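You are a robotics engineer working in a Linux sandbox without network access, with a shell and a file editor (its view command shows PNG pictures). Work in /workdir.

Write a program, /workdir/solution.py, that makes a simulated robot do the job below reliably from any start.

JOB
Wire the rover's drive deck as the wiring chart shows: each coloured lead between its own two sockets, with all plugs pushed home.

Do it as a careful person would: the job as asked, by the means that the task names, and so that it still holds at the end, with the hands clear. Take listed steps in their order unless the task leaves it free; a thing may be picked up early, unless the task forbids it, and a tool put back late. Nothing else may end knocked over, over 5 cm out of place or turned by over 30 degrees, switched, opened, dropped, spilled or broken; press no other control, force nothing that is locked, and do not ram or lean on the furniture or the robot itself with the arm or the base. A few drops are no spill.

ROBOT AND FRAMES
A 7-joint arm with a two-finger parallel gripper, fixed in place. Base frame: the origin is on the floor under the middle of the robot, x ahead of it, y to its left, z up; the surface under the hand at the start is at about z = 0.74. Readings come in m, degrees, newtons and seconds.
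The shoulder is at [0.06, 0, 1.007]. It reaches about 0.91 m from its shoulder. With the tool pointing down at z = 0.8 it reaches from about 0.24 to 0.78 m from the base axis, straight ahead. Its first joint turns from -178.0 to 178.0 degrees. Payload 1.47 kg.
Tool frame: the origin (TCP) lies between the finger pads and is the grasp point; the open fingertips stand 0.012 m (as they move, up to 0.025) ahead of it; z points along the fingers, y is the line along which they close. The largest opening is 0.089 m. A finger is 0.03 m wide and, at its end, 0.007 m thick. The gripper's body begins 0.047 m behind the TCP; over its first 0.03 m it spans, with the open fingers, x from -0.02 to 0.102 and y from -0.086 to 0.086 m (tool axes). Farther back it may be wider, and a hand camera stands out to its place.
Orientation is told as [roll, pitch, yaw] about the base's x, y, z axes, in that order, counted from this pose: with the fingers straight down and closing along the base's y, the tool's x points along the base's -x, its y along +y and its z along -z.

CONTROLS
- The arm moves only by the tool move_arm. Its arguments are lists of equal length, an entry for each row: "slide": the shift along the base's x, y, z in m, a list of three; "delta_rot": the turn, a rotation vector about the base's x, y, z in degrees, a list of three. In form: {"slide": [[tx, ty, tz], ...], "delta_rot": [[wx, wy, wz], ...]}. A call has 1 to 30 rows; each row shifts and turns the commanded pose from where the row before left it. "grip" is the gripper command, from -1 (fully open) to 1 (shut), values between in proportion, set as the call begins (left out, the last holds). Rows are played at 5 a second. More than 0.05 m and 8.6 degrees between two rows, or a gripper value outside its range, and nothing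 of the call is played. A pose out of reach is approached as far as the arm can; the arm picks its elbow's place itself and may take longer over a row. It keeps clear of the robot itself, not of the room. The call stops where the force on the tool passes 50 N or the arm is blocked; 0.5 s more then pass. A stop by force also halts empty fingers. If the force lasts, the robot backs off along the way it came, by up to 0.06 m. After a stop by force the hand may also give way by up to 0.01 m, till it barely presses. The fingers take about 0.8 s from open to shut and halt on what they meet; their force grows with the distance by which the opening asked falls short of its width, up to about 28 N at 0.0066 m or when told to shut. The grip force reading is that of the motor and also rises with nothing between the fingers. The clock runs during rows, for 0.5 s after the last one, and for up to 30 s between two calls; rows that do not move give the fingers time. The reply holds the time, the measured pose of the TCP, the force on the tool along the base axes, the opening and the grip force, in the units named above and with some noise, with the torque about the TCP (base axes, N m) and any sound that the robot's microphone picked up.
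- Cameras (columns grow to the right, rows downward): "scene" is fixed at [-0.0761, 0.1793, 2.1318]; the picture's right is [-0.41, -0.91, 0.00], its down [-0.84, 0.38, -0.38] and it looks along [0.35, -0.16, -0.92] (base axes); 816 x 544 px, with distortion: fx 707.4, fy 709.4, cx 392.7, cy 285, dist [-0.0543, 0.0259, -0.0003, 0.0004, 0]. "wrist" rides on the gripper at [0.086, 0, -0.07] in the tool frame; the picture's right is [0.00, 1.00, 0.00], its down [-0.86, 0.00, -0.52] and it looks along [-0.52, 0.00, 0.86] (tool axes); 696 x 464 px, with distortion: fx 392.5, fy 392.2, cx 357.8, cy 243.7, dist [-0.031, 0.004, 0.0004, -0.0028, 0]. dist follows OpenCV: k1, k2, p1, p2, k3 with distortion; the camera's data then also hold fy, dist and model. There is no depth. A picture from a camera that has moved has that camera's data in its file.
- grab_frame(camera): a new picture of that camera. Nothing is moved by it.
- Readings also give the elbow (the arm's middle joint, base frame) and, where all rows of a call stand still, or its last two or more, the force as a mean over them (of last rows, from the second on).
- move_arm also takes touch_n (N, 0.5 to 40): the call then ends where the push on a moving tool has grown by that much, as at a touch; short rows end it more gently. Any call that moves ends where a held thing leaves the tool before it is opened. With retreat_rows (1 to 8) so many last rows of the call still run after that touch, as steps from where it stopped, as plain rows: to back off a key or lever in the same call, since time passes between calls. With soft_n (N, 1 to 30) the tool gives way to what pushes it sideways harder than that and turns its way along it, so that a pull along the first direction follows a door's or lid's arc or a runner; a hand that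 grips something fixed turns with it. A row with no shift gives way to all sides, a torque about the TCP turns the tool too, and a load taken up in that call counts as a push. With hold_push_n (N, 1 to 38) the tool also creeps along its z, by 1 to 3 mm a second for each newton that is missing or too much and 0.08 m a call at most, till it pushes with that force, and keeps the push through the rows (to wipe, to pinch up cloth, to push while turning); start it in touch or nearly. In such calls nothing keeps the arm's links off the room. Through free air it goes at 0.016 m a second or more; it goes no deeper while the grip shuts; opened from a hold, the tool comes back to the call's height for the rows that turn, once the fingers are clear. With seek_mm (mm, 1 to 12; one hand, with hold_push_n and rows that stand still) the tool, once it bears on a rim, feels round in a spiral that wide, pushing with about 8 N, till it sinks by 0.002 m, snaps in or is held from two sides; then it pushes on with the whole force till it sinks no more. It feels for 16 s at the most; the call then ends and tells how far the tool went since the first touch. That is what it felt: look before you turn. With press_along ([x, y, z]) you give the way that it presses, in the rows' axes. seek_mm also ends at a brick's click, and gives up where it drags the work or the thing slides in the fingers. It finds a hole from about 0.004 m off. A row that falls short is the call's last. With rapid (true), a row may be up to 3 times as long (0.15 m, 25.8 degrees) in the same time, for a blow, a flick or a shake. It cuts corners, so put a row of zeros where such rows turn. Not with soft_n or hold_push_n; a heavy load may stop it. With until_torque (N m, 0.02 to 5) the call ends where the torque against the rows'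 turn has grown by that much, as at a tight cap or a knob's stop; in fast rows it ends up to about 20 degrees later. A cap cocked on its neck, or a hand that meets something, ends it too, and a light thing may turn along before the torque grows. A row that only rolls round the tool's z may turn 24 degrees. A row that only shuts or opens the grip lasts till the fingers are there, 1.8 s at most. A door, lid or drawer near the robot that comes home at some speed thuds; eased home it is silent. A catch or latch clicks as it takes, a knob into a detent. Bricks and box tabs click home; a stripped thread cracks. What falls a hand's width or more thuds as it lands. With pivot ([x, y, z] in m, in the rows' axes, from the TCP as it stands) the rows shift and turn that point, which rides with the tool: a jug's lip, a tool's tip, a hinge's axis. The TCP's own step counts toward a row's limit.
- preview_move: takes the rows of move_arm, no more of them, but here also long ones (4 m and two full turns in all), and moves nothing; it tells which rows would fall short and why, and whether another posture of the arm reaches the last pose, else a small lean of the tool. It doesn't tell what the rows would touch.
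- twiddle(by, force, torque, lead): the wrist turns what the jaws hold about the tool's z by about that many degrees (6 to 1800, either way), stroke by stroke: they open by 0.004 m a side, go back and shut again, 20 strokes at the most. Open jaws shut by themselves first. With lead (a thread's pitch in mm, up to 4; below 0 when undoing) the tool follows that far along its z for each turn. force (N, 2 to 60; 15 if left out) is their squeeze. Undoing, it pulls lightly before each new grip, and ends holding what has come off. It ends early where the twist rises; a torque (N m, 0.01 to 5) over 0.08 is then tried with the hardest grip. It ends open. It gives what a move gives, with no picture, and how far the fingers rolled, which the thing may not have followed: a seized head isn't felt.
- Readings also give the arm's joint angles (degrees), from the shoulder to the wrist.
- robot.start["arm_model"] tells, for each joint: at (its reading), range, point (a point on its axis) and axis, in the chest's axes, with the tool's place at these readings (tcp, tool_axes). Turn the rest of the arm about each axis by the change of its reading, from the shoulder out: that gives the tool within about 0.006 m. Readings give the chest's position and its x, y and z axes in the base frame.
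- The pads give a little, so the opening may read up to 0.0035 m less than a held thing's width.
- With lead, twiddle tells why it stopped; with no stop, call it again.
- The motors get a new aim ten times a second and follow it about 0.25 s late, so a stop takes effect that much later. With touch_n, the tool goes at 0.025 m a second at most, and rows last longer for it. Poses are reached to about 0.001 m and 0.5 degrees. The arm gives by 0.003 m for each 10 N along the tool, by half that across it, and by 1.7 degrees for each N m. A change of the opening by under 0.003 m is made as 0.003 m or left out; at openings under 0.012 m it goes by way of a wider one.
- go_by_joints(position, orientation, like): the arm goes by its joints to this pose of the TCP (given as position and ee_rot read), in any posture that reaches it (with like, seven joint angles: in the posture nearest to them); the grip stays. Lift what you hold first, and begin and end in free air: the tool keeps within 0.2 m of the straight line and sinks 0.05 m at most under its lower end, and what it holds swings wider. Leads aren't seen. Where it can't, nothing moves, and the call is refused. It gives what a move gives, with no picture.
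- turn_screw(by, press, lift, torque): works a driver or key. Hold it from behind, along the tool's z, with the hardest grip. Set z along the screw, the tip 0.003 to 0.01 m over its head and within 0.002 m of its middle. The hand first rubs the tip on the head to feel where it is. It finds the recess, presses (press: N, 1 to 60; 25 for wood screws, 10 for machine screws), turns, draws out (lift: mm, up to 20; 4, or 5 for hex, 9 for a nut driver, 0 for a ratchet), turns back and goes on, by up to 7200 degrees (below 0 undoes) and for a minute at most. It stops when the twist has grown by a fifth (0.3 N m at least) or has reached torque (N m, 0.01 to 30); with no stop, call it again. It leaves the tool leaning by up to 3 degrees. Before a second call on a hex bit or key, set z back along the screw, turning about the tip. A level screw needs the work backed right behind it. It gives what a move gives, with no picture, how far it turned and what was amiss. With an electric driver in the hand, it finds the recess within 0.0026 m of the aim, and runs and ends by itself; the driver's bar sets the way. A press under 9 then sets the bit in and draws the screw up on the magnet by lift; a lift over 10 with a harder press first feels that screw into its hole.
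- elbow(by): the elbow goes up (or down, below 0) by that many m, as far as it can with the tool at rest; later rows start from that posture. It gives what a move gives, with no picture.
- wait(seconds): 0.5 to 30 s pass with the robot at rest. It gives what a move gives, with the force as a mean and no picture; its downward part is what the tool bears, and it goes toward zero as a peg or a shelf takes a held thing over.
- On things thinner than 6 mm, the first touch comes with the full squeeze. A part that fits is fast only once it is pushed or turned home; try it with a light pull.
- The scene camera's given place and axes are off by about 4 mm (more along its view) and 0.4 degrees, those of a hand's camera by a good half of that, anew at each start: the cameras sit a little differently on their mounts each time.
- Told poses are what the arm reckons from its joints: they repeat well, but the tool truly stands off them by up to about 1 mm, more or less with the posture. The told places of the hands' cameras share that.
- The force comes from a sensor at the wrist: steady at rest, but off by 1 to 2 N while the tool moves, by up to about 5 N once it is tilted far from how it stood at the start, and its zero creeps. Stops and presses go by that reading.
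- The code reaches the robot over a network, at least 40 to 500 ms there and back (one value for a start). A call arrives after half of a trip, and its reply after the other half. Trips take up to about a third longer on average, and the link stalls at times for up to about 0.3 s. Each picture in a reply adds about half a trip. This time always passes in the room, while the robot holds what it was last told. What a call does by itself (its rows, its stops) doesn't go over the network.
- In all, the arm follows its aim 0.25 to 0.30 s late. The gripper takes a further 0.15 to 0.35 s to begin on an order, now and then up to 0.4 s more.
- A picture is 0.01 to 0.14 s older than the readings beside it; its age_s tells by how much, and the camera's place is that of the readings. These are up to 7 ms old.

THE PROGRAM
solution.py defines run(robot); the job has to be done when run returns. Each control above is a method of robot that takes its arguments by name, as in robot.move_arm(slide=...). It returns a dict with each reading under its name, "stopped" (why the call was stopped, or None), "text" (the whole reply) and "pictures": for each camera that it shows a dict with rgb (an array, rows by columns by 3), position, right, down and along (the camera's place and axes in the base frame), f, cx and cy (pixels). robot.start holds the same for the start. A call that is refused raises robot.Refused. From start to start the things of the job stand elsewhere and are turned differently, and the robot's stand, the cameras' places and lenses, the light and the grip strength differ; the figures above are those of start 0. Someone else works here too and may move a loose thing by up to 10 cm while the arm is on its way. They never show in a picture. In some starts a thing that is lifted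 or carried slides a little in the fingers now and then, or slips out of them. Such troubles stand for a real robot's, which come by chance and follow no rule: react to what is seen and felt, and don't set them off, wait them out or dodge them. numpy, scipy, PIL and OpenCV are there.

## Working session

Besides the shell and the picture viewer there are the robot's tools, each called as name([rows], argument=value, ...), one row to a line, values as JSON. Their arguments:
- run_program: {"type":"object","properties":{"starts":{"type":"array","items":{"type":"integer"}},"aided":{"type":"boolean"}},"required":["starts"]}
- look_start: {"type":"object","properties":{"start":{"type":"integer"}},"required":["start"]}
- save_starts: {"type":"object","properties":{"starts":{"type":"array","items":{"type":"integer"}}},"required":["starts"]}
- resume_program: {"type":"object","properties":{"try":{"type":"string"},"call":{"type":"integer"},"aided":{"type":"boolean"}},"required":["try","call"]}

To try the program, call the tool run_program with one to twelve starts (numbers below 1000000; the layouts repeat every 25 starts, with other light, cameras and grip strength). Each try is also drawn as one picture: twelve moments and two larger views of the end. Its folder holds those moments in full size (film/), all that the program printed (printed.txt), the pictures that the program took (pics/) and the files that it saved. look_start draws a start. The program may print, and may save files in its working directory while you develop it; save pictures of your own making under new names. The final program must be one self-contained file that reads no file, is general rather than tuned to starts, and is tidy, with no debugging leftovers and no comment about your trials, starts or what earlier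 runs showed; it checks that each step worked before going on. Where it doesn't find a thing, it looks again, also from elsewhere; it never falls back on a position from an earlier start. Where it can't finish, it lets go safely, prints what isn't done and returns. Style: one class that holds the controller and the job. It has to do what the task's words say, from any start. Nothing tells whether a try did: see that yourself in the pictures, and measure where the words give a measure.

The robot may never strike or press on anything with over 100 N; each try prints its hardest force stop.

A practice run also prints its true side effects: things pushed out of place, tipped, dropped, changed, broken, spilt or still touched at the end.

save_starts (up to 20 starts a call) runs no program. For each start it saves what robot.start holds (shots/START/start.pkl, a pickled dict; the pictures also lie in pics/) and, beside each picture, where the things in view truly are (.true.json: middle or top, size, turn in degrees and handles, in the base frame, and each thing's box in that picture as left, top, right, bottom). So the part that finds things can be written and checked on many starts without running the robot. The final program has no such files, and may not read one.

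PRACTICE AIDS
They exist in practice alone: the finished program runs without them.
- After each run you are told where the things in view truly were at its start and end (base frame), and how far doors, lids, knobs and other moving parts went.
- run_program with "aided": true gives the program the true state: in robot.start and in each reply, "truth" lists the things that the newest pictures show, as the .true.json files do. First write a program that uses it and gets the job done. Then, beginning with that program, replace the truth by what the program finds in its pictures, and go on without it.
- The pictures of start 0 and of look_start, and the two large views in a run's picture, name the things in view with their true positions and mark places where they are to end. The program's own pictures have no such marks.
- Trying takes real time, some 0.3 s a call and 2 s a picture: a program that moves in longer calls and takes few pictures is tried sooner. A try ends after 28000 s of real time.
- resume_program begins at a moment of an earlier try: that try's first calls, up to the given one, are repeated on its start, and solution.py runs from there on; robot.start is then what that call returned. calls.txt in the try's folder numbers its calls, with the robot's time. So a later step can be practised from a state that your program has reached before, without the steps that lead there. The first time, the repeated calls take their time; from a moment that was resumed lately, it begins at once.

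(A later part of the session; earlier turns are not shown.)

```bash
cd /workdir && cat src/d_job.py
```

```text
    def overview(self, side):
        """Looks over the table on the left (1) or right (-1) of the deck."""
        self.unwind(drawn_in(*self.viewpoint(self.deck + (.04, side * .33, -.03), .52, side * 90, 18, above=13)))
        self.views[side] = self.look()
        return self.views[side]

    def side_of(self, point):
        return 1 if point[1] > self.deck[1] else -1

    def anchor(self, colour):
        """The socket in which a lead has one end, or None."""
        return next((name for name, own in self.seated.items() if own == colour), None)

    def plugs_in(self, shot, colour, anywhere=False):
        """The loose plugs of a lead that a picture shows, the plainest first, and how plain they are together."""
        anchor = self.anchor(colour)
        centre, reach = (self.socket(anchor), .29) if anchor else (on_level(shot, (shot.lens[0, 2], 180), self.table), .34)
        fits = [locate_plug([shot], colour, lump, self.table) for lump in lumps(shot, colour, centre, reach, self.table)
                if bare(shot, level_grid(lump, .04, .04, .004)) > .55 or (anchor or anywhere) and self.room(lump[None])[0] < .03]
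        fits = sorted((fit for fit in fits if fit[1] > (.3 if anchor or anywhere else .5)), key=lambda fit: -fit[1])
        pairs = [pair for pair in itertools.combinations(fits, 2) if not anchor and one_lead(shot, colour, pair[0][0], pair[1][0])]
        fits = pairs[0] if pairs else fits[:1]
        return [plug for plug, _ in fits], sum(mark for _, mark in fits)

    def find_plugs(self, colour):
        """The loose plugs of a lead, and the picture that shows them."""
        first, anchor = self.expected.get(colour, 1), self.anchor(colour)
        finds = []
        for side in (first, -first):
            shot = self.overview(side)
            finds.append((*self.plugs_in(shot, colour), shot))
            if finds[-1][1] > (.5 if anchor else 1.1):
                break
        for yaw in (first * 50, -first * 50, first * 130, -first * 130):
            if max(find[1] for find in finds) < .5:
                self.unwind(drawn_in(*self.viewpoint(self.deck + .12 * heading(yaw), .4, yaw, 25, above=10)))
                shot = self.look()
                finds.append((*self.plugs_in(shot, colour, anywhere=True), shot))
        plugs, _, shot = max(finds, key=lambda find: find[1])
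        if not plugs:
            raise Trouble('no loose plug was found')
        self.expected[colour] = self.side_of(plugs[0])
        return plugs, shot

    # Taking a plug

    def grasp(self, colour, plug, angle):
        """How to take a plug by the back half of its body, with its pin at an angle to the fingers."""
        pin, anchor, ahead = plug_axes(plug)[:, 0], self.anchor(colour), bearing(plug[:3] - SHOULDER)
        yaw = bearing(plug[:3] - self.socket(anchor)) if anchor and pin[2] < -.8 else bearing(pin)
        yaw = yaw if abs(pin @ heading(yaw + 90)) < .2 else bearing(pin)
        yaw = ahead + np.clip(wrap(yaw - ahead), 2 - WRIST.swing, WRIST.swing - 2)
        tilt = np.degrees(np.arctan2(pin @ heading(yaw), -pin[2])) - angle
        axes = tool_axes(yaw, tilt)
        for below in np.arange(.007, .001, -.0005):
            middle = np.array([HEEL + below / np.cos(np.radians(angle)), 0, FINGERTIP]) + .001 * in_tool(angle)
            place = plug[:3] - axes @ middle
            if (place + axes @ (HEEL, 0, FINGERTIP))[2] > self.table + .0008:
                break
        width = np.ptp(plug_solids(plug)[0] @ axes[:, 1])
        return SimpleNamespace(pose=(place, yaw, tilt), angle=angle, plug=plug, width=width, back=-axes @ in_tool(-38),
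                               before=(place - .07 * axes @ in_tool(-38), yaw, tilt))

    def grasps(self, colour, plug):
        """The grasps that there is room for, beginning with those that leave least to swivel."""
        grasps = (self.grasp(colour, plug, angle) for angle in (30, 34, 24, 18, 44, 50, 56, 62, 68))
        return (grasp for grasp in grasps
                if -32 < grasp.pose[2] < 61 and min(self.clearance(*grasp.pose), spare_reach(*grasp.pose)) > 0)

    def best_grasp(self, colour, plug):
        """The first grasp that the hand can get to, with the way to just before it, or None."""
        place, yaw, tilt = self.pose
        for grasp in self.grasps(colour, plug):
            grasp.off = max(np.linalg.norm(grasp.before[0] - place) / .17, abs(wrap(grasp.pose[1] - yaw)) / 35,
                            abs(grasp.pose[2] - tilt) / 40)
            direct = grasp.off < 1 and self.passable([grasp.before, grasp.pose])
            grasp.way = [grasp.before] if direct else self.route(grasp.before, grasp.pose)
            if grasp.way:
                return grasp
        return None

    def crowding(self, shot, colour, plug):
        """How much of the room that the fingers need beside a plug is taken by other leads."""
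        places = corners(np.arange(-.022, .013, .002), (-.019, -.016, -.013, -.01, .01, .013, .016, .019), (-.005,))
        points = (plug[:3] + places @ turn([0, 0, plug[3]]).T)[None]
        return np.max([sample(shot, likeness(shot, other), points) for other in COLOURS if other != colour], axis=0).mean()

    def relocate(self, shots, colour, plug):
        """A plug as the last pictures show it, even if it has moved, and whether both pictures agree on it."""
        best = fit_plug(shots, colour, plug, self.table)
        near = sorted(lumps(shots[-1], colour, plug, .13, self.table), key=lambda lump: np.linalg.norm(lump - plug[:3]))
        if best[1] < .8 and near:
            best = max(best, locate_plug(shots, colour, near[0], self.table), key=lambda fit: fit[1])
        if best[1] > .4:
            return best[0], True
        best = max([best] + [locate_plug(shots[-1:], colour, lump, self.table) for lump in near[:3]], key=lambda fit: fit[1])
        if best[1] < .35:
            raise Trouble('the plug is not where it was')
        return best[0], False

    def look_aside(self, colour, plug):
        """A near picture of a plug from beside the way that the hand will come, or None."""
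        place, yaw, tilt = next(self.grasps(colour, plug), self.grasp(colour, plug, 60)).pose
        sides = [(place + .14 * UP + side * .12 * heading(yaw + 90), yaw, np.clip(tilt, 25, 42)) for side in (-1, 1)]
        for side in sorted(sides, key=lambda side: -np.linalg.norm(side[0] - self.deck)):
            goals = self.route(side)
            if goals:
                self.fly(*goals, grip=grip_for(AJAR))
                return self.look()
        return None

    def close_in(self, colour, plug, shot):
        """Looks at a plug from aside and from over it, and returns its grasp with the hand just before it."""
        for _ in range(3):
            aside = self.look_aside(colour, plug)
            if aside:
                plug, shot = self.relocate([shot, aside], colour, plug)[0], aside
            for looks in range(3):
                grasp = self.best_grasp(colour, plug)
                if grasp is None:
                    raise Trouble('the plug is out of reach')
                if looks and grasp.off < .3:
                    return grasp
                self.fly(*grasp.way, grip=grip_for(max(AJAR, grasp.width + .009)))
                ahead = self.look()
                plug, agreed = self.relocate([shot, ahead], colour, plug)
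                if not agreed:
                    shot = ahead
                    break
        raise Trouble('the plug does not keep still')

    def take(self, colour):
        plugs, shot = self.find_plugs(colour)

        def cost(plug):
            grasp = self.best_grasp(colour, plug)
            missed = sum(np.linalg.norm(plug[:3] - place) < .02 for place in self.missed)
            return 200 * self.crowding(shot, colour, plug) + 40 * missed + (grasp.angle + 2000 * grasp.width if grasp else 300)

        plug = min(plugs, key=cost) if len(plugs) > 1 else plugs[0]
        self.missed.append(plug[:3])
        grasp = self.close_in(colour, plug, shot)
        place, yaw, tilt = grasp.pose
        self.fly(grasp.before, (place + .03 * grasp.back, yaw, tilt), grip=grip_for(max(AJAR, grasp.width + .009)))
        if self.move((place + .012 * grasp.back, yaw, tilt), grasp.pose, step=.025, touch_n=8) < .003:
            self.spread(0)
        if not .0135 < self.state['opening'] < (.0178 if grasp.width < .0175 else .0235):
            self.spread(max(AJAR, grasp.width + .009))
            self.move(grasp.before)
            raise Trouble('the fingers did not close on the plug')
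        self.missed.pop()
        middle = (grasp.plug[:3] - self.tcp) @ self.axes * (1, 0, 1)
        self.held = SimpleNamespace(colour=colour, tip=middle + PINS[colour][0] * in_tool(grasp.angle), angle=grasp.angle,
                                    origin=grasp.pose, tries=0)
        self.fly(raised(grasp.pose, .04))

    # Carrying it

    def carrying(self, point, yaw, tilt, hold=None):
        """The pose that has the tip of the held plug at a point."""
        return point - tool_axes(yaw, tilt) @ (hold or self.held).tip, yaw, tilt

    def arches(self):
        """The ends of the leads that are done."""
        return [[self.socket(name) for name in ends] for ends in self.plan.values() if all(name in self.seated for name in ends)]

    def pushing(self, name, yaw, tilt):
        """The hand's poses with the held plug at a socket's mouth, and with it home and the hand given way."""
        mouth, upright = self.socket(name), swivelled(self.held, self.held.angle + tilt - 3)
        seat = mouth - (PINS[self.held.colour][0] - PROUD) * UP
        return [self.carrying(mouth, yaw, tilt), self.carrying(seat, yaw, tilt - 3, upright)]

    def entries(self, name, cord):
        """The hand's yaws and tilts for a socket, best first, with the cord to leave it towards a bearing."""
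        mouth, options = self.socket(name), []
        now = self.path([self.pose])[0][1]
        for yaw in bearing(mouth - SHOULDER) + np.arange(-150, 151, 15):
            hand = mouth + np.outer((.04, .08, .11, .14), heading(yaw))
            cost = ((wrap(yaw + 180 - cord) / 22) ** 2 + abs(yaw - now) / 40
                    + sum(3 * ramp(segment_distance(hand, *ends), .05, .02).sum() for ends in self.arches())
                    + sum(15 * ramp(abs(wrap(yaw - old.yaw)), 50, 10) for old in self.tried[name]))
            for lean in (0, 14, 19, 24, 29, 34, 40, 46):
                tilt = lean - self.held.angle
                poses = self.pushing(name, yaw, tilt)
                if tilt > -36 and min(min(self.clearance(*pose), spare_reach(*pose)) for pose in poses) > 0:
                    cramped = 12 * ramp(spare_reach(*poses[1]), .06, 0)
                    options.append((cost + cramped + lean + 8 * (lean > 0), yaw, tilt))
                    break
        return [option[1:] for option in sorted(options)]

    def lay_ways(self, name, partner):
        """The bearings from a socket in which its lead's other end may be left on the table, best first."""
        mouth, colour = self.socket(name), self.held.colour

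        def cost(angle):
            way = heading(angle)
            end = (mouth + SPAN * way) * (1, 1, 0) + self.table * UP
            line = mouth + np.arange(.03, .19, .01)[:, None] * way + .035 * UP
            grasp = self.grasp(colour, np.array([*end[:2], self.table + .016, angle, 30, 0]), 30)
            return (60 * (1 - bare(self.views[self.side_of(end)], level_grid(end, .045, .045, .005), colour))
                    + 2000 * max(0, .05 - self.room(end[None] + .02 * UP)[0]) + 1000 * max(0, .025 - self.room(line).min())
                    + 1000 * max(0, .01 - min(self.clearance(*grasp.pose) + .009, spare_reach(*grasp.pose)))
                    + sum(4 * ramp(segment_distance(line, *ends), .03, .01).sum() for ends in self.arches())
                    + sum(20 * ramp(abs(wrap(angle - old.way)), 40, 10) for old in self.tried[name])
                    + 2000 * max(0, self.deck[0] - .15 - end[0]) + 4 * (self.side_of(end) != self.side_of(self.tcp))
                    + abs(wrap(angle - bearing(self.socket(partner) - mouth))) / 8)

        return sorted(range(-170, 180, 5), key=cost)

    def hoisted(self, goal):
        """The poses that lift the whole lead and take it over a pose, clear of the deck if it has to be crossed."""
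        place, yaw, tilt = self.pose
        crossing = self.side_of(goal[0]) != self.side_of(place) or abs(place[1] - self.deck[1]) < .17
        height = self.table + (.40 if crossing else .30)
        return [drawn_in(*at_height((place - .08 * heading(yaw) * (tilt > 10), yaw, np.clip(tilt, -10, 10)), height)),
                drawn_in(*at_height((*goal[:2], 0), height))]

    def bring_first(self, name, partner):
        """Lifts the whole lead and trails it to a socket, so that its other end is left lying on the table."""
        mouth = self.socket(name)
        for way in self.lay_ways(name, partner)[:24]:
            out = heading(way)
            for (yaw, tilt), (start, lean) in itertools.product(self.entries(name, way)[:4], ((SPAN, 75), (.16, 70), (.16, 55))):
                lay = way + 180, lean - self.held.angle
                goals = [self.carrying(mouth + start * out + .17 * UP, *lay),
                         self.carrying(mouth + .03 * out + OVER_LEADS * UP, *lay),
                         self.carrying(mouth + .09 * UP, *lay), self.carrying(mouth + HOVER * UP, yaw, tilt)]
                if spare_reach(*goals[0]) > 0 and self.passable(self.hoisted(goals[0]) + goals + self.pushing(name, yaw, tilt)):
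                    self.tried[name].append(SimpleNamespace(yaw=yaw, way=way))
                    self.expected[self.held.colour] = self.side_of(mouth + SPAN * out)
                    return self.fly(*self.hoisted(goals[0]), *goals)
        raise Trouble('the socket is out of reach')

    def slackened(self, anchor):
        """The pose that has the held plug over the other leads and near enough to its plugged-in end."""
        place, yaw, tilt = self.pose
        out = (place + self.axes @ self.held.tip - self.socket(anchor)) * (1, 1, 0)
        return drawn_in(*self.carrying(self.socket(anchor) + min(.16, np.linalg.norm(out)) * unit(out) + OVER_LEADS * UP,
                                       yaw, min(tilt, 10)))

    def bring_second(self, name, anchor):
        """Carries a plug whose other end is plugged in to its socket, keeping the cord slack."""
        mouth = self.socket(name)
        cord = bearing(self.socket(anchor) - mouth)
        for yaw, tilt in self.entries(name, cord)[:14]:
            goals = [self.slackened(anchor), self.carrying(mouth + OVER_LEADS * UP, yaw, tilt),
                     self.carrying(mouth + HOVER * UP, yaw, tilt)]
            if self.passable(goals + self.pushing(name, yaw, tilt)):
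                self.tried[name].append(SimpleNamespace(yaw=yaw, way=cord))
                return self.fly(*goals)
        raise Trouble('the socket is out of reach')

    def put_back(self):
        """Lays the held plug down where it was taken, or else lets it go low over the table beside the deck."""
        anchor, origin = self.anchor(self.held.colour), self.held.origin
        spots = [origin] + [self.carrying(self.socket(anchor or '6') + SPAN * heading(way) - .025 * UP, way, 25)
                            for way in (90, -90, 60, -60, 120, -120)]
        for place, yaw, tilt in spots:
            over = drawn_in(place - (.06 if anchor else .14) * heading(yaw) + .14 * UP, yaw, min(tilt, 20))
            goals = ([self.slackened(anchor)] if anchor else self.hoisted(over)) + [over, (place + .02 * UP, yaw, tilt)]
            if self.passable(goals):
                self.move(*goals)
                self.move((place + .002 * UP, yaw, tilt), touch_n=5)
                self.expected[self.held.colour] = self.side_of(place)
                break
        self.let_go()

    def let_go(self):
        self.held = None
        self.spread(max(AJAR, self.state['opening'] + .006))
        self.move(drawn_in(*raised(self.pose, .1)), touch_n=4)
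        self.rise()

    # Setting it in

    def sight_socket(self, name):
        """A socket's mouth, moved onto the line of sight in which its ring shows."""
        shot, mouth = self.look(), self.socket(name)
        ring, _ = ring_centre(shot, mouth, .004)
        if ring is None:
            return mouth
        sight = unit(ring - shot.place)
        seen = shot.place + sight * ((mouth - shot.place) @ sight)
        return seen if np.linalg.norm(seen - mouth) < .0025 else mouth

    def press(self, force, slides, turns=None, **options):
        return self.play(slides, turns, hold_push_n=force, press_along=[0, 0, -1], **options)

    def swivel(self, lean, yaw):
        """With the pin's tip in the mouth, eases the fingers and moves them on till the plug stands upright."""
        ahead, pivot = heading(yaw), pivot_of(self.held)
        self.press(13, [STILL] * 2 + [.001 * ahead] * 5)
        self.press(13, [STILL] * 5, grip=grip_for(self.state['opening'] - .003))
        goal = (self.tcp + self.axes @ pivot) @ ahead + travel_for(lean)
        for _ in range(3):
            left = goal - (self.tcp + self.axes @ pivot) @ ahead
            if left < .0012:
                break
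            left += max(-.003, (7 + self.force @ ahead) / 2000)
            count = int(left / .002) + 1
            self.press(13, [ahead * left / count] * count + [STILL] * 2)
        left = goal - (self.tcp + self.axes @ pivot) @ ahead
        self.held = swivelled(self.held, lean - np.degrees(left / LEVER[0]))
        self.press(10, [STILL] * 5, grip=grip_for(0), soft_n=1)

    def rock_home(self, yaw, snaps):
        """Pushes harder, and rocks the plug about its tip, until there has been one more snap."""
        rocked = 0
        for rock in (0, 7, -7, 14, -14):
            if self.heard['snap'] > snaps:
                break
            if rock != rocked:
                count = abs(rock - rocked) // 2 + 1
                self.press(14, [STILL] * count, [heading(yaw + 90) * (rock - rocked) / count] * count,
                           pivot=(self.axes @ self.held.tip).tolist())
                rocked = rock
            self.press(28 if rock else 35, [STILL] * 7, soft_n=1)

    def wrench(self):
        readings = []
        for _ in range(3):
            self.note(self.robot.wait(seconds=.5))
            readings.append([*self.force, *self.state['moment']])
        return np.mean(readings, axis=0)

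    def feel_tip(self, level):
        """With the pin's tip on a block's top, tells from the force and the moment how the plug sits in the fingers."""
        self.press(24, [STILL] * 6)
        pressed, axes, depth = self.wrench(), self.axes, level - self.tcp[2]
        self.move(raised(self.pose, .018))
        fx, fy, fz, mx, my, _ = pressed - self.wrench()
        tip = np.array([(depth * fx - my) / max(fz, 1), (mx + depth * fy) / max(fz, 1), depth]) @ axes
        if fz < 12 or np.linalg.norm(tip - self.held.tip) > .025 or abs(tip[1]) > .006:
            raise Trouble('something other than the pin bears on the deck')
        old, new = self.held.tip - pivot_of(self.held), tip - pivot_of(self.held)
        self.held.angle += np.degrees(np.arctan2(new[0], new[2]) - np.arctan2(old[0], old[2]))
        self.held.tip = tip * (1, .5, 1)

    def plug_in(self, name):
        """From just over a socket, feels the held plug into it and pushes it home."""
        _, yaw, planned = self.pose
        mouth, snaps = self.sight_socket(name), self.heard['snap']
        for _ in range(3):
            lean = self.held.angle + planned if self.held.angle + planned > 7 else 0
            tilt = lean - self.held.angle
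            short = (.002 - .0025 * np.sin(np.radians(lean))) * (lean > 0)
            landing = self.carrying(mouth + .003 * UP - short * heading(yaw), yaw, tilt)
            self.fly(raised(landing, .015))
            if self.move(landing, touch_n=6) > .012:
                break
            if lean:
                self.swivel(lean, yaw)
            if self.heard['snap'] == snaps:
                self.press(28, [STILL] * 3, seek_mm=6, soft_n=1)
            sank = (self.tcp + self.axes @ self.held.tip)[2] < mouth[2] - .004 or 'sank' in str(self.state['stopped'])
            if sank:
                self.rock_home(yaw, snaps)
            if sank or self.heard['snap'] > snaps:
                break
            self.feel_tip(mouth[2])
        self.press(2, [STILL] * 4, soft_n=1)
        if self.heard['snap'] == snaps:
            self.move(raised(self.pose, HOVER), step=.015)
            raise Trouble('the plug did not go home')
        self.seated[name], self.seats[name] = self.held.colour, (self.pose, self.held, self.state['opening'])
        self.let_go()

    def unplug(self, name):
        """Takes a plug out of its socket again, in the grip that set it in."""
        pose, hold, opening = self.seats[name]
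        goals = self.route(raised(pose, OVER_LEADS), raised(pose, .02), skip=name)
        if goals is None:
            raise Trouble('the plugged-in end is out of reach')
        self.fly(*goals, raised(pose, .04), grip=grip_for(max(AJAR, opening + .006)))
        if self.move(pose, touch_n=8) < .003:
            self.spread(0)
        if not .0135 < self.state['opening'] < opening + .002:
            self.let_go()
            raise Trouble('the fingers did not close on the plugged-in end')
        self.held, hold.tries = hold, 0
        del self.seated[name]
        self.move(raised(pose, .012), step=.002)
        self.fly(raised(pose, HOVER))
```

```bash
cd /workdir && cat src/e_run.py; cat devtail.py build.sh m1.py m2.py sumup.py show.py
```

```text
    # The job

    def survey(self):
        """Finds the deck, reads the chart, and notes on which side of the deck each lead lies."""
        self.find_deck()
        self.read_chart()
        self.gauge_deck()
        shots = {side: self.overview(side) for side in (-1, 1)}
        for colour in COLOURS:
            self.expected[colour] = max(shots, key=lambda side: self.plugs_in(shots[side], colour)[1])

    def order(self):
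        """The leads from the middle of the hub outwards, but none before one whose socket it would cover."""
        order = []
        for colour in sorted(self.plan, key=lambda colour: abs(HUB[self.plan[colour][0]][1])):
            ends = [self.socket(name) for name in self.plan[colour]]
            order += [other for other, names in self.plan.items() if other != colour and
                      min(segment_distance(self.socket(name), *ends) for name in names) < .018] + [colour]
        return list(dict.fromkeys(order))

    def open_ends(self, colour):
        return [name for name in self.plan[colour] if name not in self.seated]

    def wire_end(self, colour, afresh):
        """Plugs in one more end of a lead; to do it afresh, the end that is in comes out first."""
        if self.held and self.held.tries >= 2:
            self.put_back()
        if not self.held:
            if afresh and self.anchor(colour):
                self.unplug(self.anchor(colour))
            else:
                self.take(colour)
        self.held.tries += 1
        name, anchor = self.open_ends(colour)[0], self.anchor(colour)
        if anchor:
            self.bring_second(name, anchor)
        else:
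            self.bring_first(*self.plan[colour])
        self.plug_in(name)

    def wire(self, colour):
        """Plugs in both ends of a lead, trying again in other ways where something goes wrong."""
        setbacks = misses = 0
        while self.open_ends(colour) and setbacks < 7:
            try:
                self.wire_end(colour, afresh=misses == 2)
                misses = 0
            except (Trouble, self.robot.Refused) as trouble:
                self.troubles[colour] = trouble
                setbacks, misses = setbacks + 1, 0 if self.held else (misses + 1) % 3
        self.free_hand()

    def free_hand(self):
        try:
            if self.held:
                self.put_back()
        except (Trouble, self.robot.Refused):
            self.let_go()

    def check_seats(self):
        """Looks at the deck from three sides, and forgets the plugs whose sockets show empty."""
        for yaw in (-70, 0, 70):
            self.unwind(drawn_in(*self.viewpoint(self.deck, .4, yaw, 25)))
            shot = self.look()
            for name in list(self.seated):
                if socket_empty(shot, self.socket(name), self.seated[name]):
                    del self.seated[name]

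    def run(self):
        try:
            self.survey()
        except (Trouble, self.robot.Refused) as trouble:
            print(f'Nothing is wired: {trouble}.')
            return
        for _ in range(3):
            for colour in self.order():
                self.wire(colour)
            self.check_seats()
            if len(self.seated) == len(SOCKETS):
                break
        for colour in self.plan:
            for name in self.open_ends(colour):
                print(f'The {colour} lead is not in socket {name}: {self.troubles.get(colour, "it came out again")}.')


def run(robot):
    Wiring(robot).run()


# ---- development wrapper ----
import pickle, time, os, traceback, functools
np.set_printoptions(precision=4, suppress=True, linewidth=220)
LOG = open('log.txt', 'w')
def log(*a): print(*a, file=LOG, flush=True)
def short(v):
    if isinstance(v, SimpleNamespace): return 'shot' if hasattr(v, 'rgb') else short(vars(v))
    if isinstance(v, dict): return '{' + ' '.join(f'{k}:{short(x)}' for k, x in v.items()) + '}'
    if isinstance(v, (list, tuple, np.ndarray)): return '[' + ' '.join(short(x) for x in list(v)[:8]) + ']'
    if isinstance(v, (float, np.floating)): return f'{v:.4f}' if abs(v) < 1.5 else f'{v:.1f}'
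    return str(v)
class Spy:
    def __init__(s, robot): s.r = robot; s.start = robot.start; s.Refused = robot.Refused; s.n = 0; s.t = 0; s.pic = None; s.aided = 'truth' in robot.start
    def __getattr__(s, name):
        def call(**k):
            s.n += 1
            r = getattr(s.r, name)(**k)
            s.truth = r.get('truth')
            if name in ('grab_frame', 'preview_move') and 'heard' in r['text']: log('   between calls', [l for l in r['text'].split('\n') if 'heard' in l])
            if name == 'grab_frame': s.pic = r['pictures'][k['camera']]
            elif name == 'preview_move':
                if 'short' in r['text']: log('     pv', r['text'][:150])
            else:
                s.t = r['t']
                R = Rotation.from_euler('xyz', r['ee_rot'], degrees=True).as_matrix() @ tool_axes(180, 0)
                extra = [l for l in r['text'].split('\n') if not l.startswith(('joints allow', 'stops so far')) and l.split(':')[0] not in ('t','position','ee_rot','force','moment','opening','grip_force','joint angles','elbow','chest position','chest axes','mean force','mean moment')]
                opts = ' '.join(f'{a[:4]}={short(b)}' for a, b in k.items() if a in ('grip', 'hold_push_n', 'soft_n', 'seek_mm', 'touch_n'))
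                log(f"  {s.n} t{r['t']:.0f} {name[:2]}{len(k.get('slide', ''))} {opts}", short(r['position']), short(tool_angles(R).round(1) + 0.), 'F', r['force'], 'M', r['moment'], r['opening'], r['grip_force'], 'J', np.round(r['joint angles']).astype(int).tolist() if len(k.get('slide', 'x' * 20)) > 12 else '', ' '.join(extra)[:200])
            return r
        return call
class Dev(Wiring):
    shots = 0
    def look(self):
        shot = super().look(); self.shots += 1
        T = self.robot.truth or []
        q = dict(self.robot.pic); q.update(tcp=self.tcp, R=self.axes, truth=T, opening=self.state['opening'], mount=self.mount, white=self.white, deck=self.deck, skew=self.skew, chart=self.chart, seated=dict(self.seated), seats={n: (a, vars(b), c) for n, (a, b, c) in self.seats.items()}, held=vars(self.held).copy() if self.held else None, call=self.robot.n)
        q['rgb'] = None; cv2.imwrite(f'q{self.shots:03d}.png', self.robot.pic['rgb'][..., ::-1]); pickle.dump(q, open(f'q{self.shots:03d}.pkl', 'wb'))
        extra = ''
        if self.held:
            P = [x for x in T if x['name'] == self.held.colour + ' plug' and np.linalg.norm(np.array(x['centre']) - self.tcp) < .07]
            mid = self.held.tip - (PINS[self.held.colour][0] - .001) * in_tool(self.held.angle); way = self.axes @ in_tool(self.held.angle)
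            extra = f"believed {(mid * 1000).round(1)} a{self.held.angle:.0f} off-vertical {np.degrees(np.arccos(-way[2])):.0f}"
            for x in P[:1]: extra += f" | true {((np.array(x['centre']) - self.tcp) @ self.axes * 1000).round(1)} off-vertical {x['tilt']} at {x['centre']}"
        log('   pic', self.shots, extra)
        return shot
    def peek(self, what):
        if self.robot.aided: log('   peek', what); self.look()
    def press(self, force, slides, turns=None, **options):
        r = super().press(force, slides, turns, **options)
        if 'seek_mm' in options and not self.heard['snap'] > self.snaps0: self.peek('after seek')
        return r
    def plug_in(self, name):
        self.snaps0 = self.heard['snap']; return super().plug_in(name)
    def feel_tip(self, level):
        super().feel_tip(level); self.peek('after feel')
    def relocate(self, shots, colour, plug):
        t = time.process_time(); fit, ok = super().relocate(shots, colour, plug); t = time.process_time() - t
        P = [x for x in self.robot.truth or [] if x['name'] == colour + ' plug' and np.linalg.norm(np.array(x['centre']) - fit[:3]) < .04]
        log('   refit', ok, short(fit), f'{t:.1f}s', *[f"err {((fit[:3] - .001 * plug_axes(fit)[:, 0] - x['centre']) * 1000).round(1)} yaw {wrap(2 * (fit[3] - x['yaw'] - 90)) / 2:.0f} true dip {90 - x['tilt']}" for x in P])
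        return fit, ok
def traced(name):
    inner = getattr(Dev, name)
    def call(self, *a, **k):
        if name not in QUIET: log(f'{name}', short(a), f'call {self.robot.n}')
        try: r = inner(self, *a, **k)
        except Trouble as e: log(f'{name} !! {e}'); raise
        if r is not None: log(f' {name} ->', short(r[:4] if name in ('entries', 'lay_ways') else r))
        return r
    setattr(Dev, name, call)
QUIET = ('lay_ways', 'find_plugs')
for name in QUIET + ('wire_end', 'take', 'bring_first', 'bring_second', 'plug_in', 'swivel', 'put_back', 'unplug', 'check_seats', 'feel_tip', 'rock_home'):
    if hasattr(Dev, name): traced(name)
START = int(os.getcwd().split('start')[-1].split('_')[0]) if 'start' in os.getcwd() else -1
#!/bin/bash
# build.sh [main file]: with a main file builds the development version, without it the final one
cd /workdir
if [ -n "$1" ]; then cat src/[a-e]_*.py devtail.py $1 > solution.py; else cat src/[a-e]_*.py > solution.py; fi
python3 -m py_compile solution.py && wc -l solution.py
def run(robot):
    w = Dev(Spy(robot))
    try: w.run()
    except Exception: log(traceback.format_exc()); print('CRASH')
    log('deck', w.deck, w.skew, w.mount, w.chart, w.heard)
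    print(len(w.seated), w.heard)
def restore(robot, f):
    w = Dev(Spy(robot)); q = pickle.load(open('/workdir/runs/' + f, 'rb'))
    w.mount, w.white, w.deck, w.skew, w.chart, w.seated = [q[k] for k in ('mount', 'white', 'deck', 'skew', 'chart', 'seated')]; w.found_deck = True
    w.held = SimpleNamespace(**q['held']) if q['held'] else None
    w.plan = {'red': ('1', 'BATTERY'), 'orange': ('6', 'RR'), 'yellow': ('2', 'LM'), 'green': ('5', 'LR'), 'blue': ('3', 'RF'), 'purple': ('7', 'RM'), 'pink': ('8', 'RADIO'), 'white': ('4', 'LF')}
    return w
def run(robot):
    w = restore(robot, '018_start0/q034.pkl'); w.held.tip[1] = 0; w.held.tip[0] += .0007
    _, yaw, tilt = w.pose
    mouth = w.socket('2'); log(mouth)
    for off in [(0, 0), (.002, 0), (0, -.003), (-.003, .002), (.003, .003), (0, .0055), (-.007, 0)]:
        log('offset', off)
        landing = w.carrying(mouth + (*off, .003), yaw, tilt)
        w.fly(raised(landing, .008), landing, step=.02)
        w.press(9, [STILL] * 3, seek_mm=7)
        log(w.state['text'].replace('\n', '|')[-330:])
        w.look()
        log('tip', (w.tcp + w.axes @ w.held.tip - mouth) * 1000)
        w.press(2, [STILL] * 4, soft_n=1)
        w.fly(raised(w.pose, .015))
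    landing = w.carrying(mouth + (.002, .002, .003), yaw, tilt)
    w.fly(raised(landing, .008), landing, step=.02)
    try: w.press(30, [STILL] * 3, seek_mm=7, soft_n=1)
    except robot.Refused as e:
        log('refused', e); w.press(30, [STILL] * 3, seek_mm=7)
    log(w.state['text'].replace('\n', '|')[-330:]); w.look()
    w.press(2, [STILL] * 4, soft_n=1)
    for i in range(14):
        w.play([UP * .001, STILL, STILL])
    w.look()
import sys,re,glob
for d in sorted(sum((glob.glob(f'/workdir/runs/{r}*') for r in sys.argv[1:]),[])):
    out=[];cur=None;n=0;pic=0;t=0
    for l in open(d+'/log.txt'):
        m=re.match(r'  (\d+) t(\d+)',l)
        if m: n=int(m.group(1)); t=m.group(2)
        m=re.match(r'   pic (\d+)',l)
        if m: pic=int(m.group(1))
        if l.startswith('wire_end ['): cur=[l.split()[1][1:4],f'c{n}']; out.append(cur)
        elif cur is None: continue
        elif l.startswith('plug_in ['): cur.append('>'+l.split()[1][1:-1])
        elif l.startswith('swivel ['): cur.append('sw'+l.split()[1][1:].split('.')[0])
        elif ' !! ' in l and not l.startswith('wire_end'): cur.append(f"!!{l.split()[0]}:{l.split('!! ')[1].strip()[4:]}(c{n},p{pic})")
        elif 'heard' in l: cur.append(re.search(r'heard: (\w+)',l).group(1)+('' if 'seek=' in l else f'(c{n})'))
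        elif 'stopped in' in l and 'sank' not in l: cur.append(('touch' if 'touc=' in l else 'STOP')+f'(c{n})')
        elif 'out of reach' in l and m is None and l.startswith('  '): cur.append(f'short(c{n})')
        elif re.match(r'(put_back|unplug|feel_tip|check_seats) \[',l): cur.append(l.split()[0])
        elif 'Error' in l: cur.append(l.strip())
    print('==',d.split('/')[-1],'t',t); print(' | '.join(' '.join(c) for c in out))
import sys,re
# show.py run [from [to]] : compact log
f=sys.argv[1]; a=int(sys.argv[2]) if len(sys.argv)>2 else 0; b=int(sys.argv[3]) if len(sys.argv)>3 else 10**9
n=0
for l in open(f'/workdir/runs/{f}/log.txt'):
    m=re.match(r'  (\d+) t',l)
    if m: n=int(m.group(1))
    if re.match(r'  File|    [a-z ~^]{2}|Trace|During|$',l) and not l.startswith('     pv'): continue
    if a<=n<=b: print(re.sub(r'(?<=[ \[-])0\.(?=\d)','.',l.rstrip()).replace(', ',' ').replace(' J','')[:210])
```

```bash
cd /workdir && python3 sumup.py 020; ls runs/020_start0 | head -20; ls runs/020_start0/film; ls runs/020_start2 | tail
```

```text
== 020_start0 t 1008
ora c18 >6 snap(c48) | ora c52 >RR snap | yel c75 >2 snap | yel c101 >LM snap | pin c124 >8 snap(c148) | pin c152 >RADIO snap | blu c175 >3 snap(c203) | blu c207 >RF snap | pur c230 >7 sw14 !!plug_in:plug did not go home(c268,p49) | pur c268 >7 STOP(c277) STOP(c278) snap(c281) | pur c285 >RM sw14 !!plug_in:plug did not go home(c320,p56) | pur c320 >RM feel_tip !!feel_tip:thing other than the pin bears on the deck(c335,p58) !!plug_in:thing other than the pin bears on the deck(c335,p58) | pur c335 put_back >RM sw14 snap(c368) | red c372 >1 snap | red c398 >BATTERY snap | gre c421 >5 sw34 snap(c452) | gre c456 >LR snap(c481) | whi c485 >4 sw14 snap(c514) | whi c518 >LF snap check_seats
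== 020_start2 t 1497
ora c18 >6 snap | ora c45 >RR snap | yel c68 >2 snap | yel c94 >LM snap(c115) | pin c119 >8 snap touch(c145) STOP(c146) | pin c146 pop(c147) >RADIO snap | blu c170 >3 STOP(c201) !!plug_in:plug did not go home(c205,p39) | blu c205 >3 snap | blu c217 >RF snap | pur c240 >7 sw14 feel_tip snap | pur c283 >RM sw13 snap(c308) | red c312 >1 snap | red c339 >BATTERY snap | gre c362 >5 sw14 feel_tip snap(c389) pop(c398) touch(c399) | gre c403 >LR snap | whi c426 >4 snap | whi c452 >LF snap check_seats | ora c481 !!take:hand did not get where it was going(c501,p90) | ora c501 STOP(c502) STOP(c506) !!take:hand did not get where it was going(c506,p91) | ora c506 unplug !!unplug:plugged-in end is out of reach(c506,p91) | ora c506 STOP(c507) STOP(c511) !!take:hand did not get where it was going(c511,p92) | ora c511 STOP(c512) STOP(c516) !!take:hand did not get where it was going(c516,p93) | ora c516 unplug !!unplug:plugged-in end is out of reach(c516,p93) | ora c516 >RR snap(c546) touch(c549) pop(c550) | gre c550 !!take:plug is out of reach(c565,p107) | gre c565 !!take:plug is not where it was(c581,p114) | gre c581 unplug pop(c587) >5 sw13 feel_tip touch(c612) !!plug_in:plug did not go home(c625,p118) | gre c625 >5 !!plug_in:plug did not go home(c645,p120) | gre c645 put_back >5 sw24 snap | gre c682 !!take:plug is out of reach(c687,p127) | gre c687 !!take:plug is out of reach(c694,p129) | gre c694 unplug pop(c701) !!unplug:plug slipped out of the fingers(c701,p129) check_seats | ora c708 !!take:plug is out of reach(c717,p136) | ora c717 !!take:plug is out of reach(c727,p140) | ora c727 unplug !!unplug:plugged-in end is out of reach(c727,p140) | ora c727 !!take:plug is out of reach(c737,p144) | ora c737 !!take:plug is out of reach(c747,p148) | ora c747 unplug !!unplug:plugged-in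 end is out of reach(c747,p148) | ora c747 !!take:plug is out of reach(c757,p152) | gre c757 !!take:plug is out of reach(c767,p156) | gre c767 !!take:plug is out of reach(c777,p160) | gre c777 !!take:plug is out of reach(c787,p164) | gre c787 !!take:plug is out of reach(c797,p168) | gre c797 !!take:plug is out of reach(c807,p172) | gre c807 !!take:plug is out of reach(c817,p176) | gre c817 !!take:plug is out of reach(c827,p180) check_seats
== 020_start5 t 1510
ora c18 >6 snap | ora c44 >RR snap(c68) | yel c73 >2 snap | yel c99 >LM snap(c124) | pin c128 >8 snap | pin c154 >RADIO snap(c179) | blu c183 >3 snap(c211) | blu c215 >RF snap | pur c238 >7 sw19 snap(c266) | pur c270 !!find_plugs:oose plug was found(c281,p56) !!take:oose plug was found(c281,p56) | pur c281 !!find_plugs:oose plug was found(c293,p62) !!take:oose plug was found(c293,p62) | pur c293 unplug pop(c300) >7 snap(c314) | pur c319 >RM sw29 snap | red c356 >1 snap | red c382 >BATTERY snap | gre c405 >5 sw13 !!plug_in:plug did not go home(c443,p85) | gre c443 >5 !!plug_in:plug did not go home(c462,p87) | gre c462 put_back >5 !!plug_in:plug did not go home(c504,p92) | gre c504 >5 !!plug_in:plug did not go home(c524,p94) | gre c524 put_back >5 sw13 snap touch(c563) pop(c564) | gre c564 !!take:plug is out of reach(c572,p102) | gre c572 !!take:plug is out of reach(c582,p106) | gre c582 unplug touch(c586) !!unplug:fingers did not close on the plugged-in end(c589,p106) | whi c589 touch(c602) !!take:fingers did not close on the plug(c604,p109) | whi c604 >4 sw13 snap | whi c635 >LF snap(c660) check_seats | gre c669 !!take:plug is out of reach(c678,p125) | gre c678 !!take:plug is out of reach(c688,p129) | gre c688 !!take:plug is out of reach(c698,p133) | gre c698 !!take:plug is out of reach(c708,p137) | gre c708 !!take:plug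 is out of reach(c718,p141) | gre c718 !!take:plug is out of reach(c728,p145) | gre c728 !!take:plug is out of reach(c738,p149) check_seats | gre c745 !!take:plug is out of reach(c754,p156) | gre c754 !!take:plug is out of reach(c764,p160) | gre c764 !!take:plug is out of reach(c774,p164) | gre c774 !!take:plug is out of reach(c784,p168) | gre c784 !!take:plug is out of reach(c794,p172) | gre c794 !!take:plug is out of reach(c804,p176) | gre c804 !!take:plug is out of reach(c814,p180) check_seats
== 020_start7 t 1085
ora c18 >6 snap(c43) | ora c47 >RR snap | yel c70 >2 snap(c94) | yel c98 >LM snap | pin c121 >8 snap(c153) | pin c157 >RADIO snap(c178) | blu c182 >3 snap | blu c208 >RF snap(c232) | pur c237 >7 sw13 snap(c266) | pur c270 !!find_plugs:oose plug was found(c281,p57) !!take:oose plug was found(c281,p57) | pur c281 !!find_plugs:oose plug was found(c293,p63) !!take:oose plug was found(c293,p63) | pur c293 unplug pop(c299) >7 snap(c309) | pur c313 >RM sw29 snap | red c350 >1 snap | red c376 >BATTERY snap | gre c399 >5 sw13 snap | gre c430 >LR snap(c451) | whi c455 >4 snap | whi c481 >LF snap(c506) check_seats
calls.txt
film
film.png
log.txt
pics
printed.txt
q001.pkl
q001.png
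q002.pkl
q002.png
q003.pkl
q003.png
q004.pkl
q004.png
q005.pkl
q005.png
q006.pkl
q006.png
q007.pkl
q007.png
00_0s.png
01_39s.png
02_74s.png
03_109s.png
04_153s.png
05_220s.png
06_291s.png
07_411s.png
08_596s.png
09_796s.png
10_888s.png
11_1008s.png
q179.png
q180.pkl
q180.png
q181.pkl
q181.png
q182.pkl
q182.png
q183.pkl
q183.png
solution.py
```

```bash
cd /workdir && python3 show.py 020_start2 135 210
```

```text
  136 t224 mo30  [.4120 -.3775 1.0408] [-8.0 4.2] F [-.1 -.1 -.2] M [.02 -.01 .01] .016 27.9 [-29 5 -20 100 5 72 -42]
  137 t230 mo30  [.3734 -.1715 .8754] [106.7 -14.3] F [.1 .6 -.4] M [-.06 .03 -.01] .0163 27.8 [-30 -20 6 156 -15 35 -119]
  138 t231 mo3  [.3697 -.1589 .8641] [105.7 -29.9] F [-.1 -.1 -.4] M [.04 .01 .01] .0163 28.2
plug_in [8] call 138
   pic 30 believed [-6.3  0.  27. ] a30 off-vertical 0
  140 t233 mo2  [.3700 -.1578 .8378] [105.6 -30.2] F [-.5 .1 -.3] M [.0 -.04 .02] .0163 28.0
  141 t234 mo2 touc=6 [.3704 -.1577 .8226] [105.6 -29.8] F [.0 .0 -.5] M [.01 .01 .0] .0163 28.2
  142 t238 mo3 hold=28 seek=6 soft=1 [.3701 -.1578 .8059] [104.4 -33.1] F [-.7 .0 .6] M [-.01 .04 -.02] .016 27.6  the tool went since the first touch: [.0001 .0009 -.0105] heard: snap stopped in row 3: it sank
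rock_home [105.7 4] call 142
  143 t239 mo4 hold=2 soft=1 [.3700 -.1577 .8058] [104.5 -33.3] F [1.9 -2.5 -2.7] M [-.05 -.14 .06] .016 27.9
  144 t240 mo1 grip=0.4151 [.3698 -.1575 .8057] [104.5 -33.2] F [-.1 -.2 -.4] M [.01 .0 .0] .0259 .2
  145 t244 mo4 touc=4 [.3695 -.1572 .8701] [104.4 -33.6] F [.4 -.4 -1.9] M [-.15 -.04 -.04] .0259 .0  stopped in row 3: the force on the tool changed by as much as was asked; the commanded pose now lies on the 
  146 t246 mo5  [.3607 -.1587 .8835] [104.2 -37.8] F [.6 1.2 -7.6] M [-.9 -.2 -.08] .0259 .1  stopped in row 3: the force on the tool passed its limit at 75 N (the readings are from after the stop); the command
wire_end [pink] call 146
take [pink] call 146
  147 t247 mo5  [.3608 -.1583 1.0112] [104.5 -12.8] F [.5 .3 -.2] M [-.03 .09 -.02] .0259 .1  heard: pop thud
  148 t252 go0  [.4346 -.3700 1.1703] [-90.2 18.2] F [.2 .1 -.3] M [-.01 .05 -.01] .0259 .0 [-35 2 -3 85 -14 81 53]
   pic 31
 find_plugs -> [[[.4693 -.3720 .7500 302.6 -9.7 .7623]] shot]
  151 t255 mo10 grip=0.4151 [.3597 -.4227 .9088] [-57.2 41.5] F [-.3 -.3 .0] M [.04 -.02 .03] .0259 .0
   pic 32
   refit True [.4691 -.3722 .7505 304.9 16.3 -.4554] .3s
  154 t257 mo5 grip=0.4151 [.4577 -.3560 .8426] [-55.3 43.4] F [-.2 -.1 -.5] M [-.02 -.03 .02] .0259 .0
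   pic 33
   refit True [.4691 -.3726 .7510 304.5 15.5 -.6992] .5s
  157 t259 mo3 grip=0.4151 [.4600 -.3585 .8032] [-55.4 44.5] F [.4 .2 -.5] M [-.06 .02 -.04] .0259 .0
  158 t261 mo3 touc=8 [.4619 -.3617 .7745] [-55.9 44.6] F [-.4 .1 -.3] M [-.02 -.04 .02] .0259 .0
  159 t262 mo1 grip=1.0000 [.4612 -.3622 .7741] [-55.9 44.5] F [-.2 -.1 -.5] M [-.03 -.04 .02] .016 28.0
  160 t263 mo2  [.4622 -.3617 .8141] [-55.4 44.5] F [-.2 -.4 -.6] M [.0 -.04 .03] .016 27.7
bring_second [RADIO 8] call 160
  162 t267 mo14  [.4123 -.2717 .8634] [-66.3 -29.9] F [1.1 .9 .1] M [-.12 .15 .13] .016 27.7 [-51 24 9 102 8 81 21]
plug_in [RADIO] call 162
   pic 34 believed [-6.4  0.  26.4] a30 off-vertical 0
  164 t268 mo2  [.4129 -.2708 .8372] [-66.3 -29.9] F [1.0 .3 .3] M [-.07 .13 .1] .016 27.9
  165 t270 mo2 touc=6 [.4138 -.2718 .8219] [-66.2 -29.9] F [.9 .7 .2] M [-.11 .11 .1] .016 28.1
  166 t274 mo3 hold=28 seek=6 soft=1 [.4138 -.2733 .8037] [-65.6 -35.4] F [.4 1.7 .9] M [-.1 .15 .15] .016 27.5  the tool went since the first touch: [-.0002 -.0014 -.0149] heard: snap stopped in row 3: it sank
rock_home [-66.3 5] call 166
  167 t275 mo4 hold=2 soft=1 [.4138 -.2733 .8037] [-65.6 -35.4] F [.6 1.3 .6] M [-.11 .14 .14] .016 27.8
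  168 t276 mo1 grip=0.4151 [.4138 -.2734 .8038] [-65.6 -35.4] F [1.2 .8 .3] M [-.1 .15 .15] .0259 .1
  169 t281 mo4 touc=4 [.4137 -.2735 .9035] [-65.7 -35.4] F [1.0 .7 .1] M [-.08 .14 .13] .0259 .1
  170 t283 mo5  [.4133 -.2728 1.0128] [-65.7 -14.9] F [.6 .7 .4] M [-.09 .1 .05] .0259 .0
wire_end [blue] call 170
take [blue] call 170
  171 t285 go0  [.4346 .1703 1.1706] [90.3 18.2] F [.3 .7 .6] M [-.1 .08 .04] .0259 .0 [23 -16 -7 103 16 88 -74]
   pic 35
 find_plugs -> [[[.2821 .3670 .7484 165.9 -.0086 -.0046] [.5472 .2981 .7484 347.3 .0036 .0053]] shot]
  176 t290 mo16 grip=0.4151 [.3300 .4787 .9062] [165.4 41.8] F [1.2 .0 .0] M [.02 .15 .05] .0259 .0 [36 34 13 85 29 83 -126]
   pic 36
   refit True [.2820 .3665 .7485 166.7 .1212 .0027] .3s err [1.  1.3 .5] yaw 1 true dip 0
  179 t292 mo5 grip=0.4151 [.3250 .3560 .8318] [166.9 59.8] F [1.6 .1 .0] M [.01 .14 .08] .0259 .0
   pic 37
   refit True [.2822 .3660 .7484 167.0 .0007 .0032] .5s err [1.2 .8 .4] yaw 1 true dip 0
  182 t294 mo3 grip=0.4151 [.3117 .3602 .7940] [167.1 60.2] F [2.1 -.3 .0] M [.04 .18 .04] .0259 .0
  183 t296 mo3 touc=8 [.3008 .3618 .7670] [167.0 60.1] F [1.9 -.1 .3] M [.02 .11 .06] .0259 .0
  184 t297 mo1 grip=1.0000 [.3008 .3618 .7671] [167.1 59.6] F [1.6 -.2 -.2] M [.04 .15 .04] .016 27.8
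  185 t298 mo2  [.3011 .3617 .8070] [166.9 60.3] F [1.8 -.1 -.5] M [.04 .18 .06] .016 28.3
bring_first [3 RF] call 185
 lay_ways -> [-45 -70 -50 -40]
  187 t306 mo30  [.4532 -.1690 .9371] [134.8 25.0] F [1.2 .4 -.2] M [-.05 .18 .09] .016 27.7 [-8 14 -22 104 12 87 -168]
  188 t313 mo30  [.4064 -.1409 .8692] [-79.0 -17.6] F [.6 .7 .1] M [-.12 .1 .06] .0163 28.2 [-19 -2 -10 135 15 59 40]
  189 t316 mo9  [.3991 -.1398 .8592] [-140.1 -30.1] F [.3 1.2 .2] M [-.17 .09 -.03] .0163 28.1
plug_in [3] call 189
   pic 38 believed [-5.9  0.  26.8] a30 off-vertical 0 | true [-6.1  0.  25.8] off-vertical 1 at [.413 -.128 .84]
  191 t317 mo2  [.4011 -.1412 .8339] [-140.4 -29.7] F [.4 .9 .2] M [-.14 .1 -.01] .0163 27.2
  192 t318 mo2 touc=6 [.4014 -.1417 .8197] [-139.9 -30.3] F [.4 1.1 .9] M [-.15 .1 -.01] .0163 27.7
  193 t322 mo3 hold=28 seek=6 soft=1 [.4001 -.1437 .8081] [-138.7 -33.4] F [-.2 1.0 3.0] M [-.18 .12 .01] .016 28.1  the tool went since the first touch: [-.0018 -.0016 -.0091] stopped in row 3: it sank and bea
   peek after seek
   pic 39 believed [-5.9  0.  26.8] a30 off-vertical 4 | true [-5.8 -.6 26.7] off-vertical 3 at [.415 -.131 .789]
rock_home [-140.1 6] call 194
  195 t324 mo7 hold=35 soft=1 [.3993 -.1450 .8057] [-138.0 -36.9] F [-1.8 2.3 33.5] M [.11 -.2 .11] .016 28.0
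  196 t325 mo4 hold=14 [.3974 -.1463 .8040] [-138.0 -42.5] F [9.2 1.6 14.4] M [-.73 -.02 -.05] .016 27.7
  197 t327 mo7 hold=28 soft=1 [.3979 -.1470 .8040] [-137.3 -43.2] F [.0 1.3 28.3] M [-.52 -.01 .13] .016 27.8
  198 t330 mo8 hold=14 [.4033 -.1418 .8084] [-138.3 -30.4] F [-.4 -4.5 15.4] M [.11 -.32 -.08] .016 27.9
  199 t332 mo7 hold=28 soft=1 [.4037 -.1427 .8076] [-137.3 -31.1] F [-.9 2.3 29.4] M [.32 -.28 .04] .016 28.3
  200 t334 mo11 hold=14 [.3941 -.1503 .8047] [-136.4 -49.9] F [8.3 2.0 15.3] M [.05 -.5 -.24] .016 28.0
  201 t335 mo7 hold=28 soft=1 [.3925 -.1512 .8050] [-136.5 -49.6] F [1.5 1.7 3.1] M [-.19 .09 -.04] .016 27.9  stopped in row 2: the force on the tool passed its limit at 50 N (the readings are from after the s
  202 t339 mo15 hold=14 [.4066 -.1405 .8119] [-137.4 -22.1] F [-8.5 1.5 16.1] M [.08 .24 .08] .016 28.1 [-18 -2 -13 149 40 35 74]
  203 t341 mo7 hold=28 soft=1 [.4053 -.1406 .8116] [-137.6 -23.9] F [-1.3 1.3 26.8] M [.22 -.16 .04] .016 27.8
  204 t342 mo4 hold=2 soft=1 [.4053 -.1399 .8118] [-137.9 -23.0] F [.3 -.7 6.6] M [-.05 -.01 .02] .016 27.6
  205 t344 mo5  [.4040 -.1389 .8545] [-138.0 -22.8] F [.7 .7 .0] M [-.12 .12 .01] .016 27.7
plug_in !! the plug did not go home
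wire_end !! the plug did not go home
wire_end [blue] call 205
bring_first [3 RF] call 205
 lay_ways -> [-80 -75 -70 -85]
  207 t351 mo30  [.4387 -.2793 1.1400] [44.5 -2.2] F [1.1 .4 -.5] M [-.04 .18 .01] .0163 27.6 [-19 1 -17 88 -2 92 -80]
  208 t357 mo30  [.4317 -.1339 .8670] [28.0 -15.9] F [1.2 .2 -.3] M [-.02 .16 .0] .016 27.7 [-19 2 5 130 -13 60 -35]
  209 t359 mo4  [.4339 -.1269 .8600] [9.8 -29.9] F [1.4 -.2 -.2] M [.02 .18 .0] .016 27.6
plug_in [3] call 209
   pic 40 believed [-5.9  0.  26.8] a30 off-vertical 0 | true [-6.6 -.3 26.9] off-vertical 2 at [.415 -.13 .84]
```

```bash
cd /workdir && cat mont.py; python3 mont.py v/a.png 3 600 runs/020_start0/q091.png runs/020_start0/q092.png runs/020_start0/q093.png runs/020_start2/q084.png runs/020_start2/q085.png runs/020_start2/q086.png; ls runs/020_start0/q09*
```

```text
import sys,cv2,numpy as np,glob,pickle
def mont(files,out,cols=2,w=None):
    ims=[]
    for f in files:
        im=pickle.load(open(f,'rb'))['rgb'][:,:,::-1].copy() if f.endswith('.pkl') else cv2.imread(f)
        W=w or 696; im=cv2.resize(im,(W,W*2//3),interpolation=cv2.INTER_AREA)
        cv2.putText(im,f.split('/')[-1][:-4],(4,14),0,.5,(0,255,255),1); ims.append(im)
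    while len(ims)%cols: ims.append(ims[0]*0)
    cv2.imwrite(out,np.vstack([np.hstack(ims[i:i+cols]) for i in range(0,len(ims),cols)]))
if __name__=='__main__':
    mont(sys.argv[4:],sys.argv[1],int(sys.argv[2]),int(sys.argv[3]))
runs/020_start0/q090.pkl
runs/020_start0/q090.png
runs/020_start0/q091.pkl
runs/020_start0/q091.png
runs/020_start0/q092.pkl
runs/020_start0/q092.png
runs/020_start0/q093.pkl
runs/020_start0/q093.png
```

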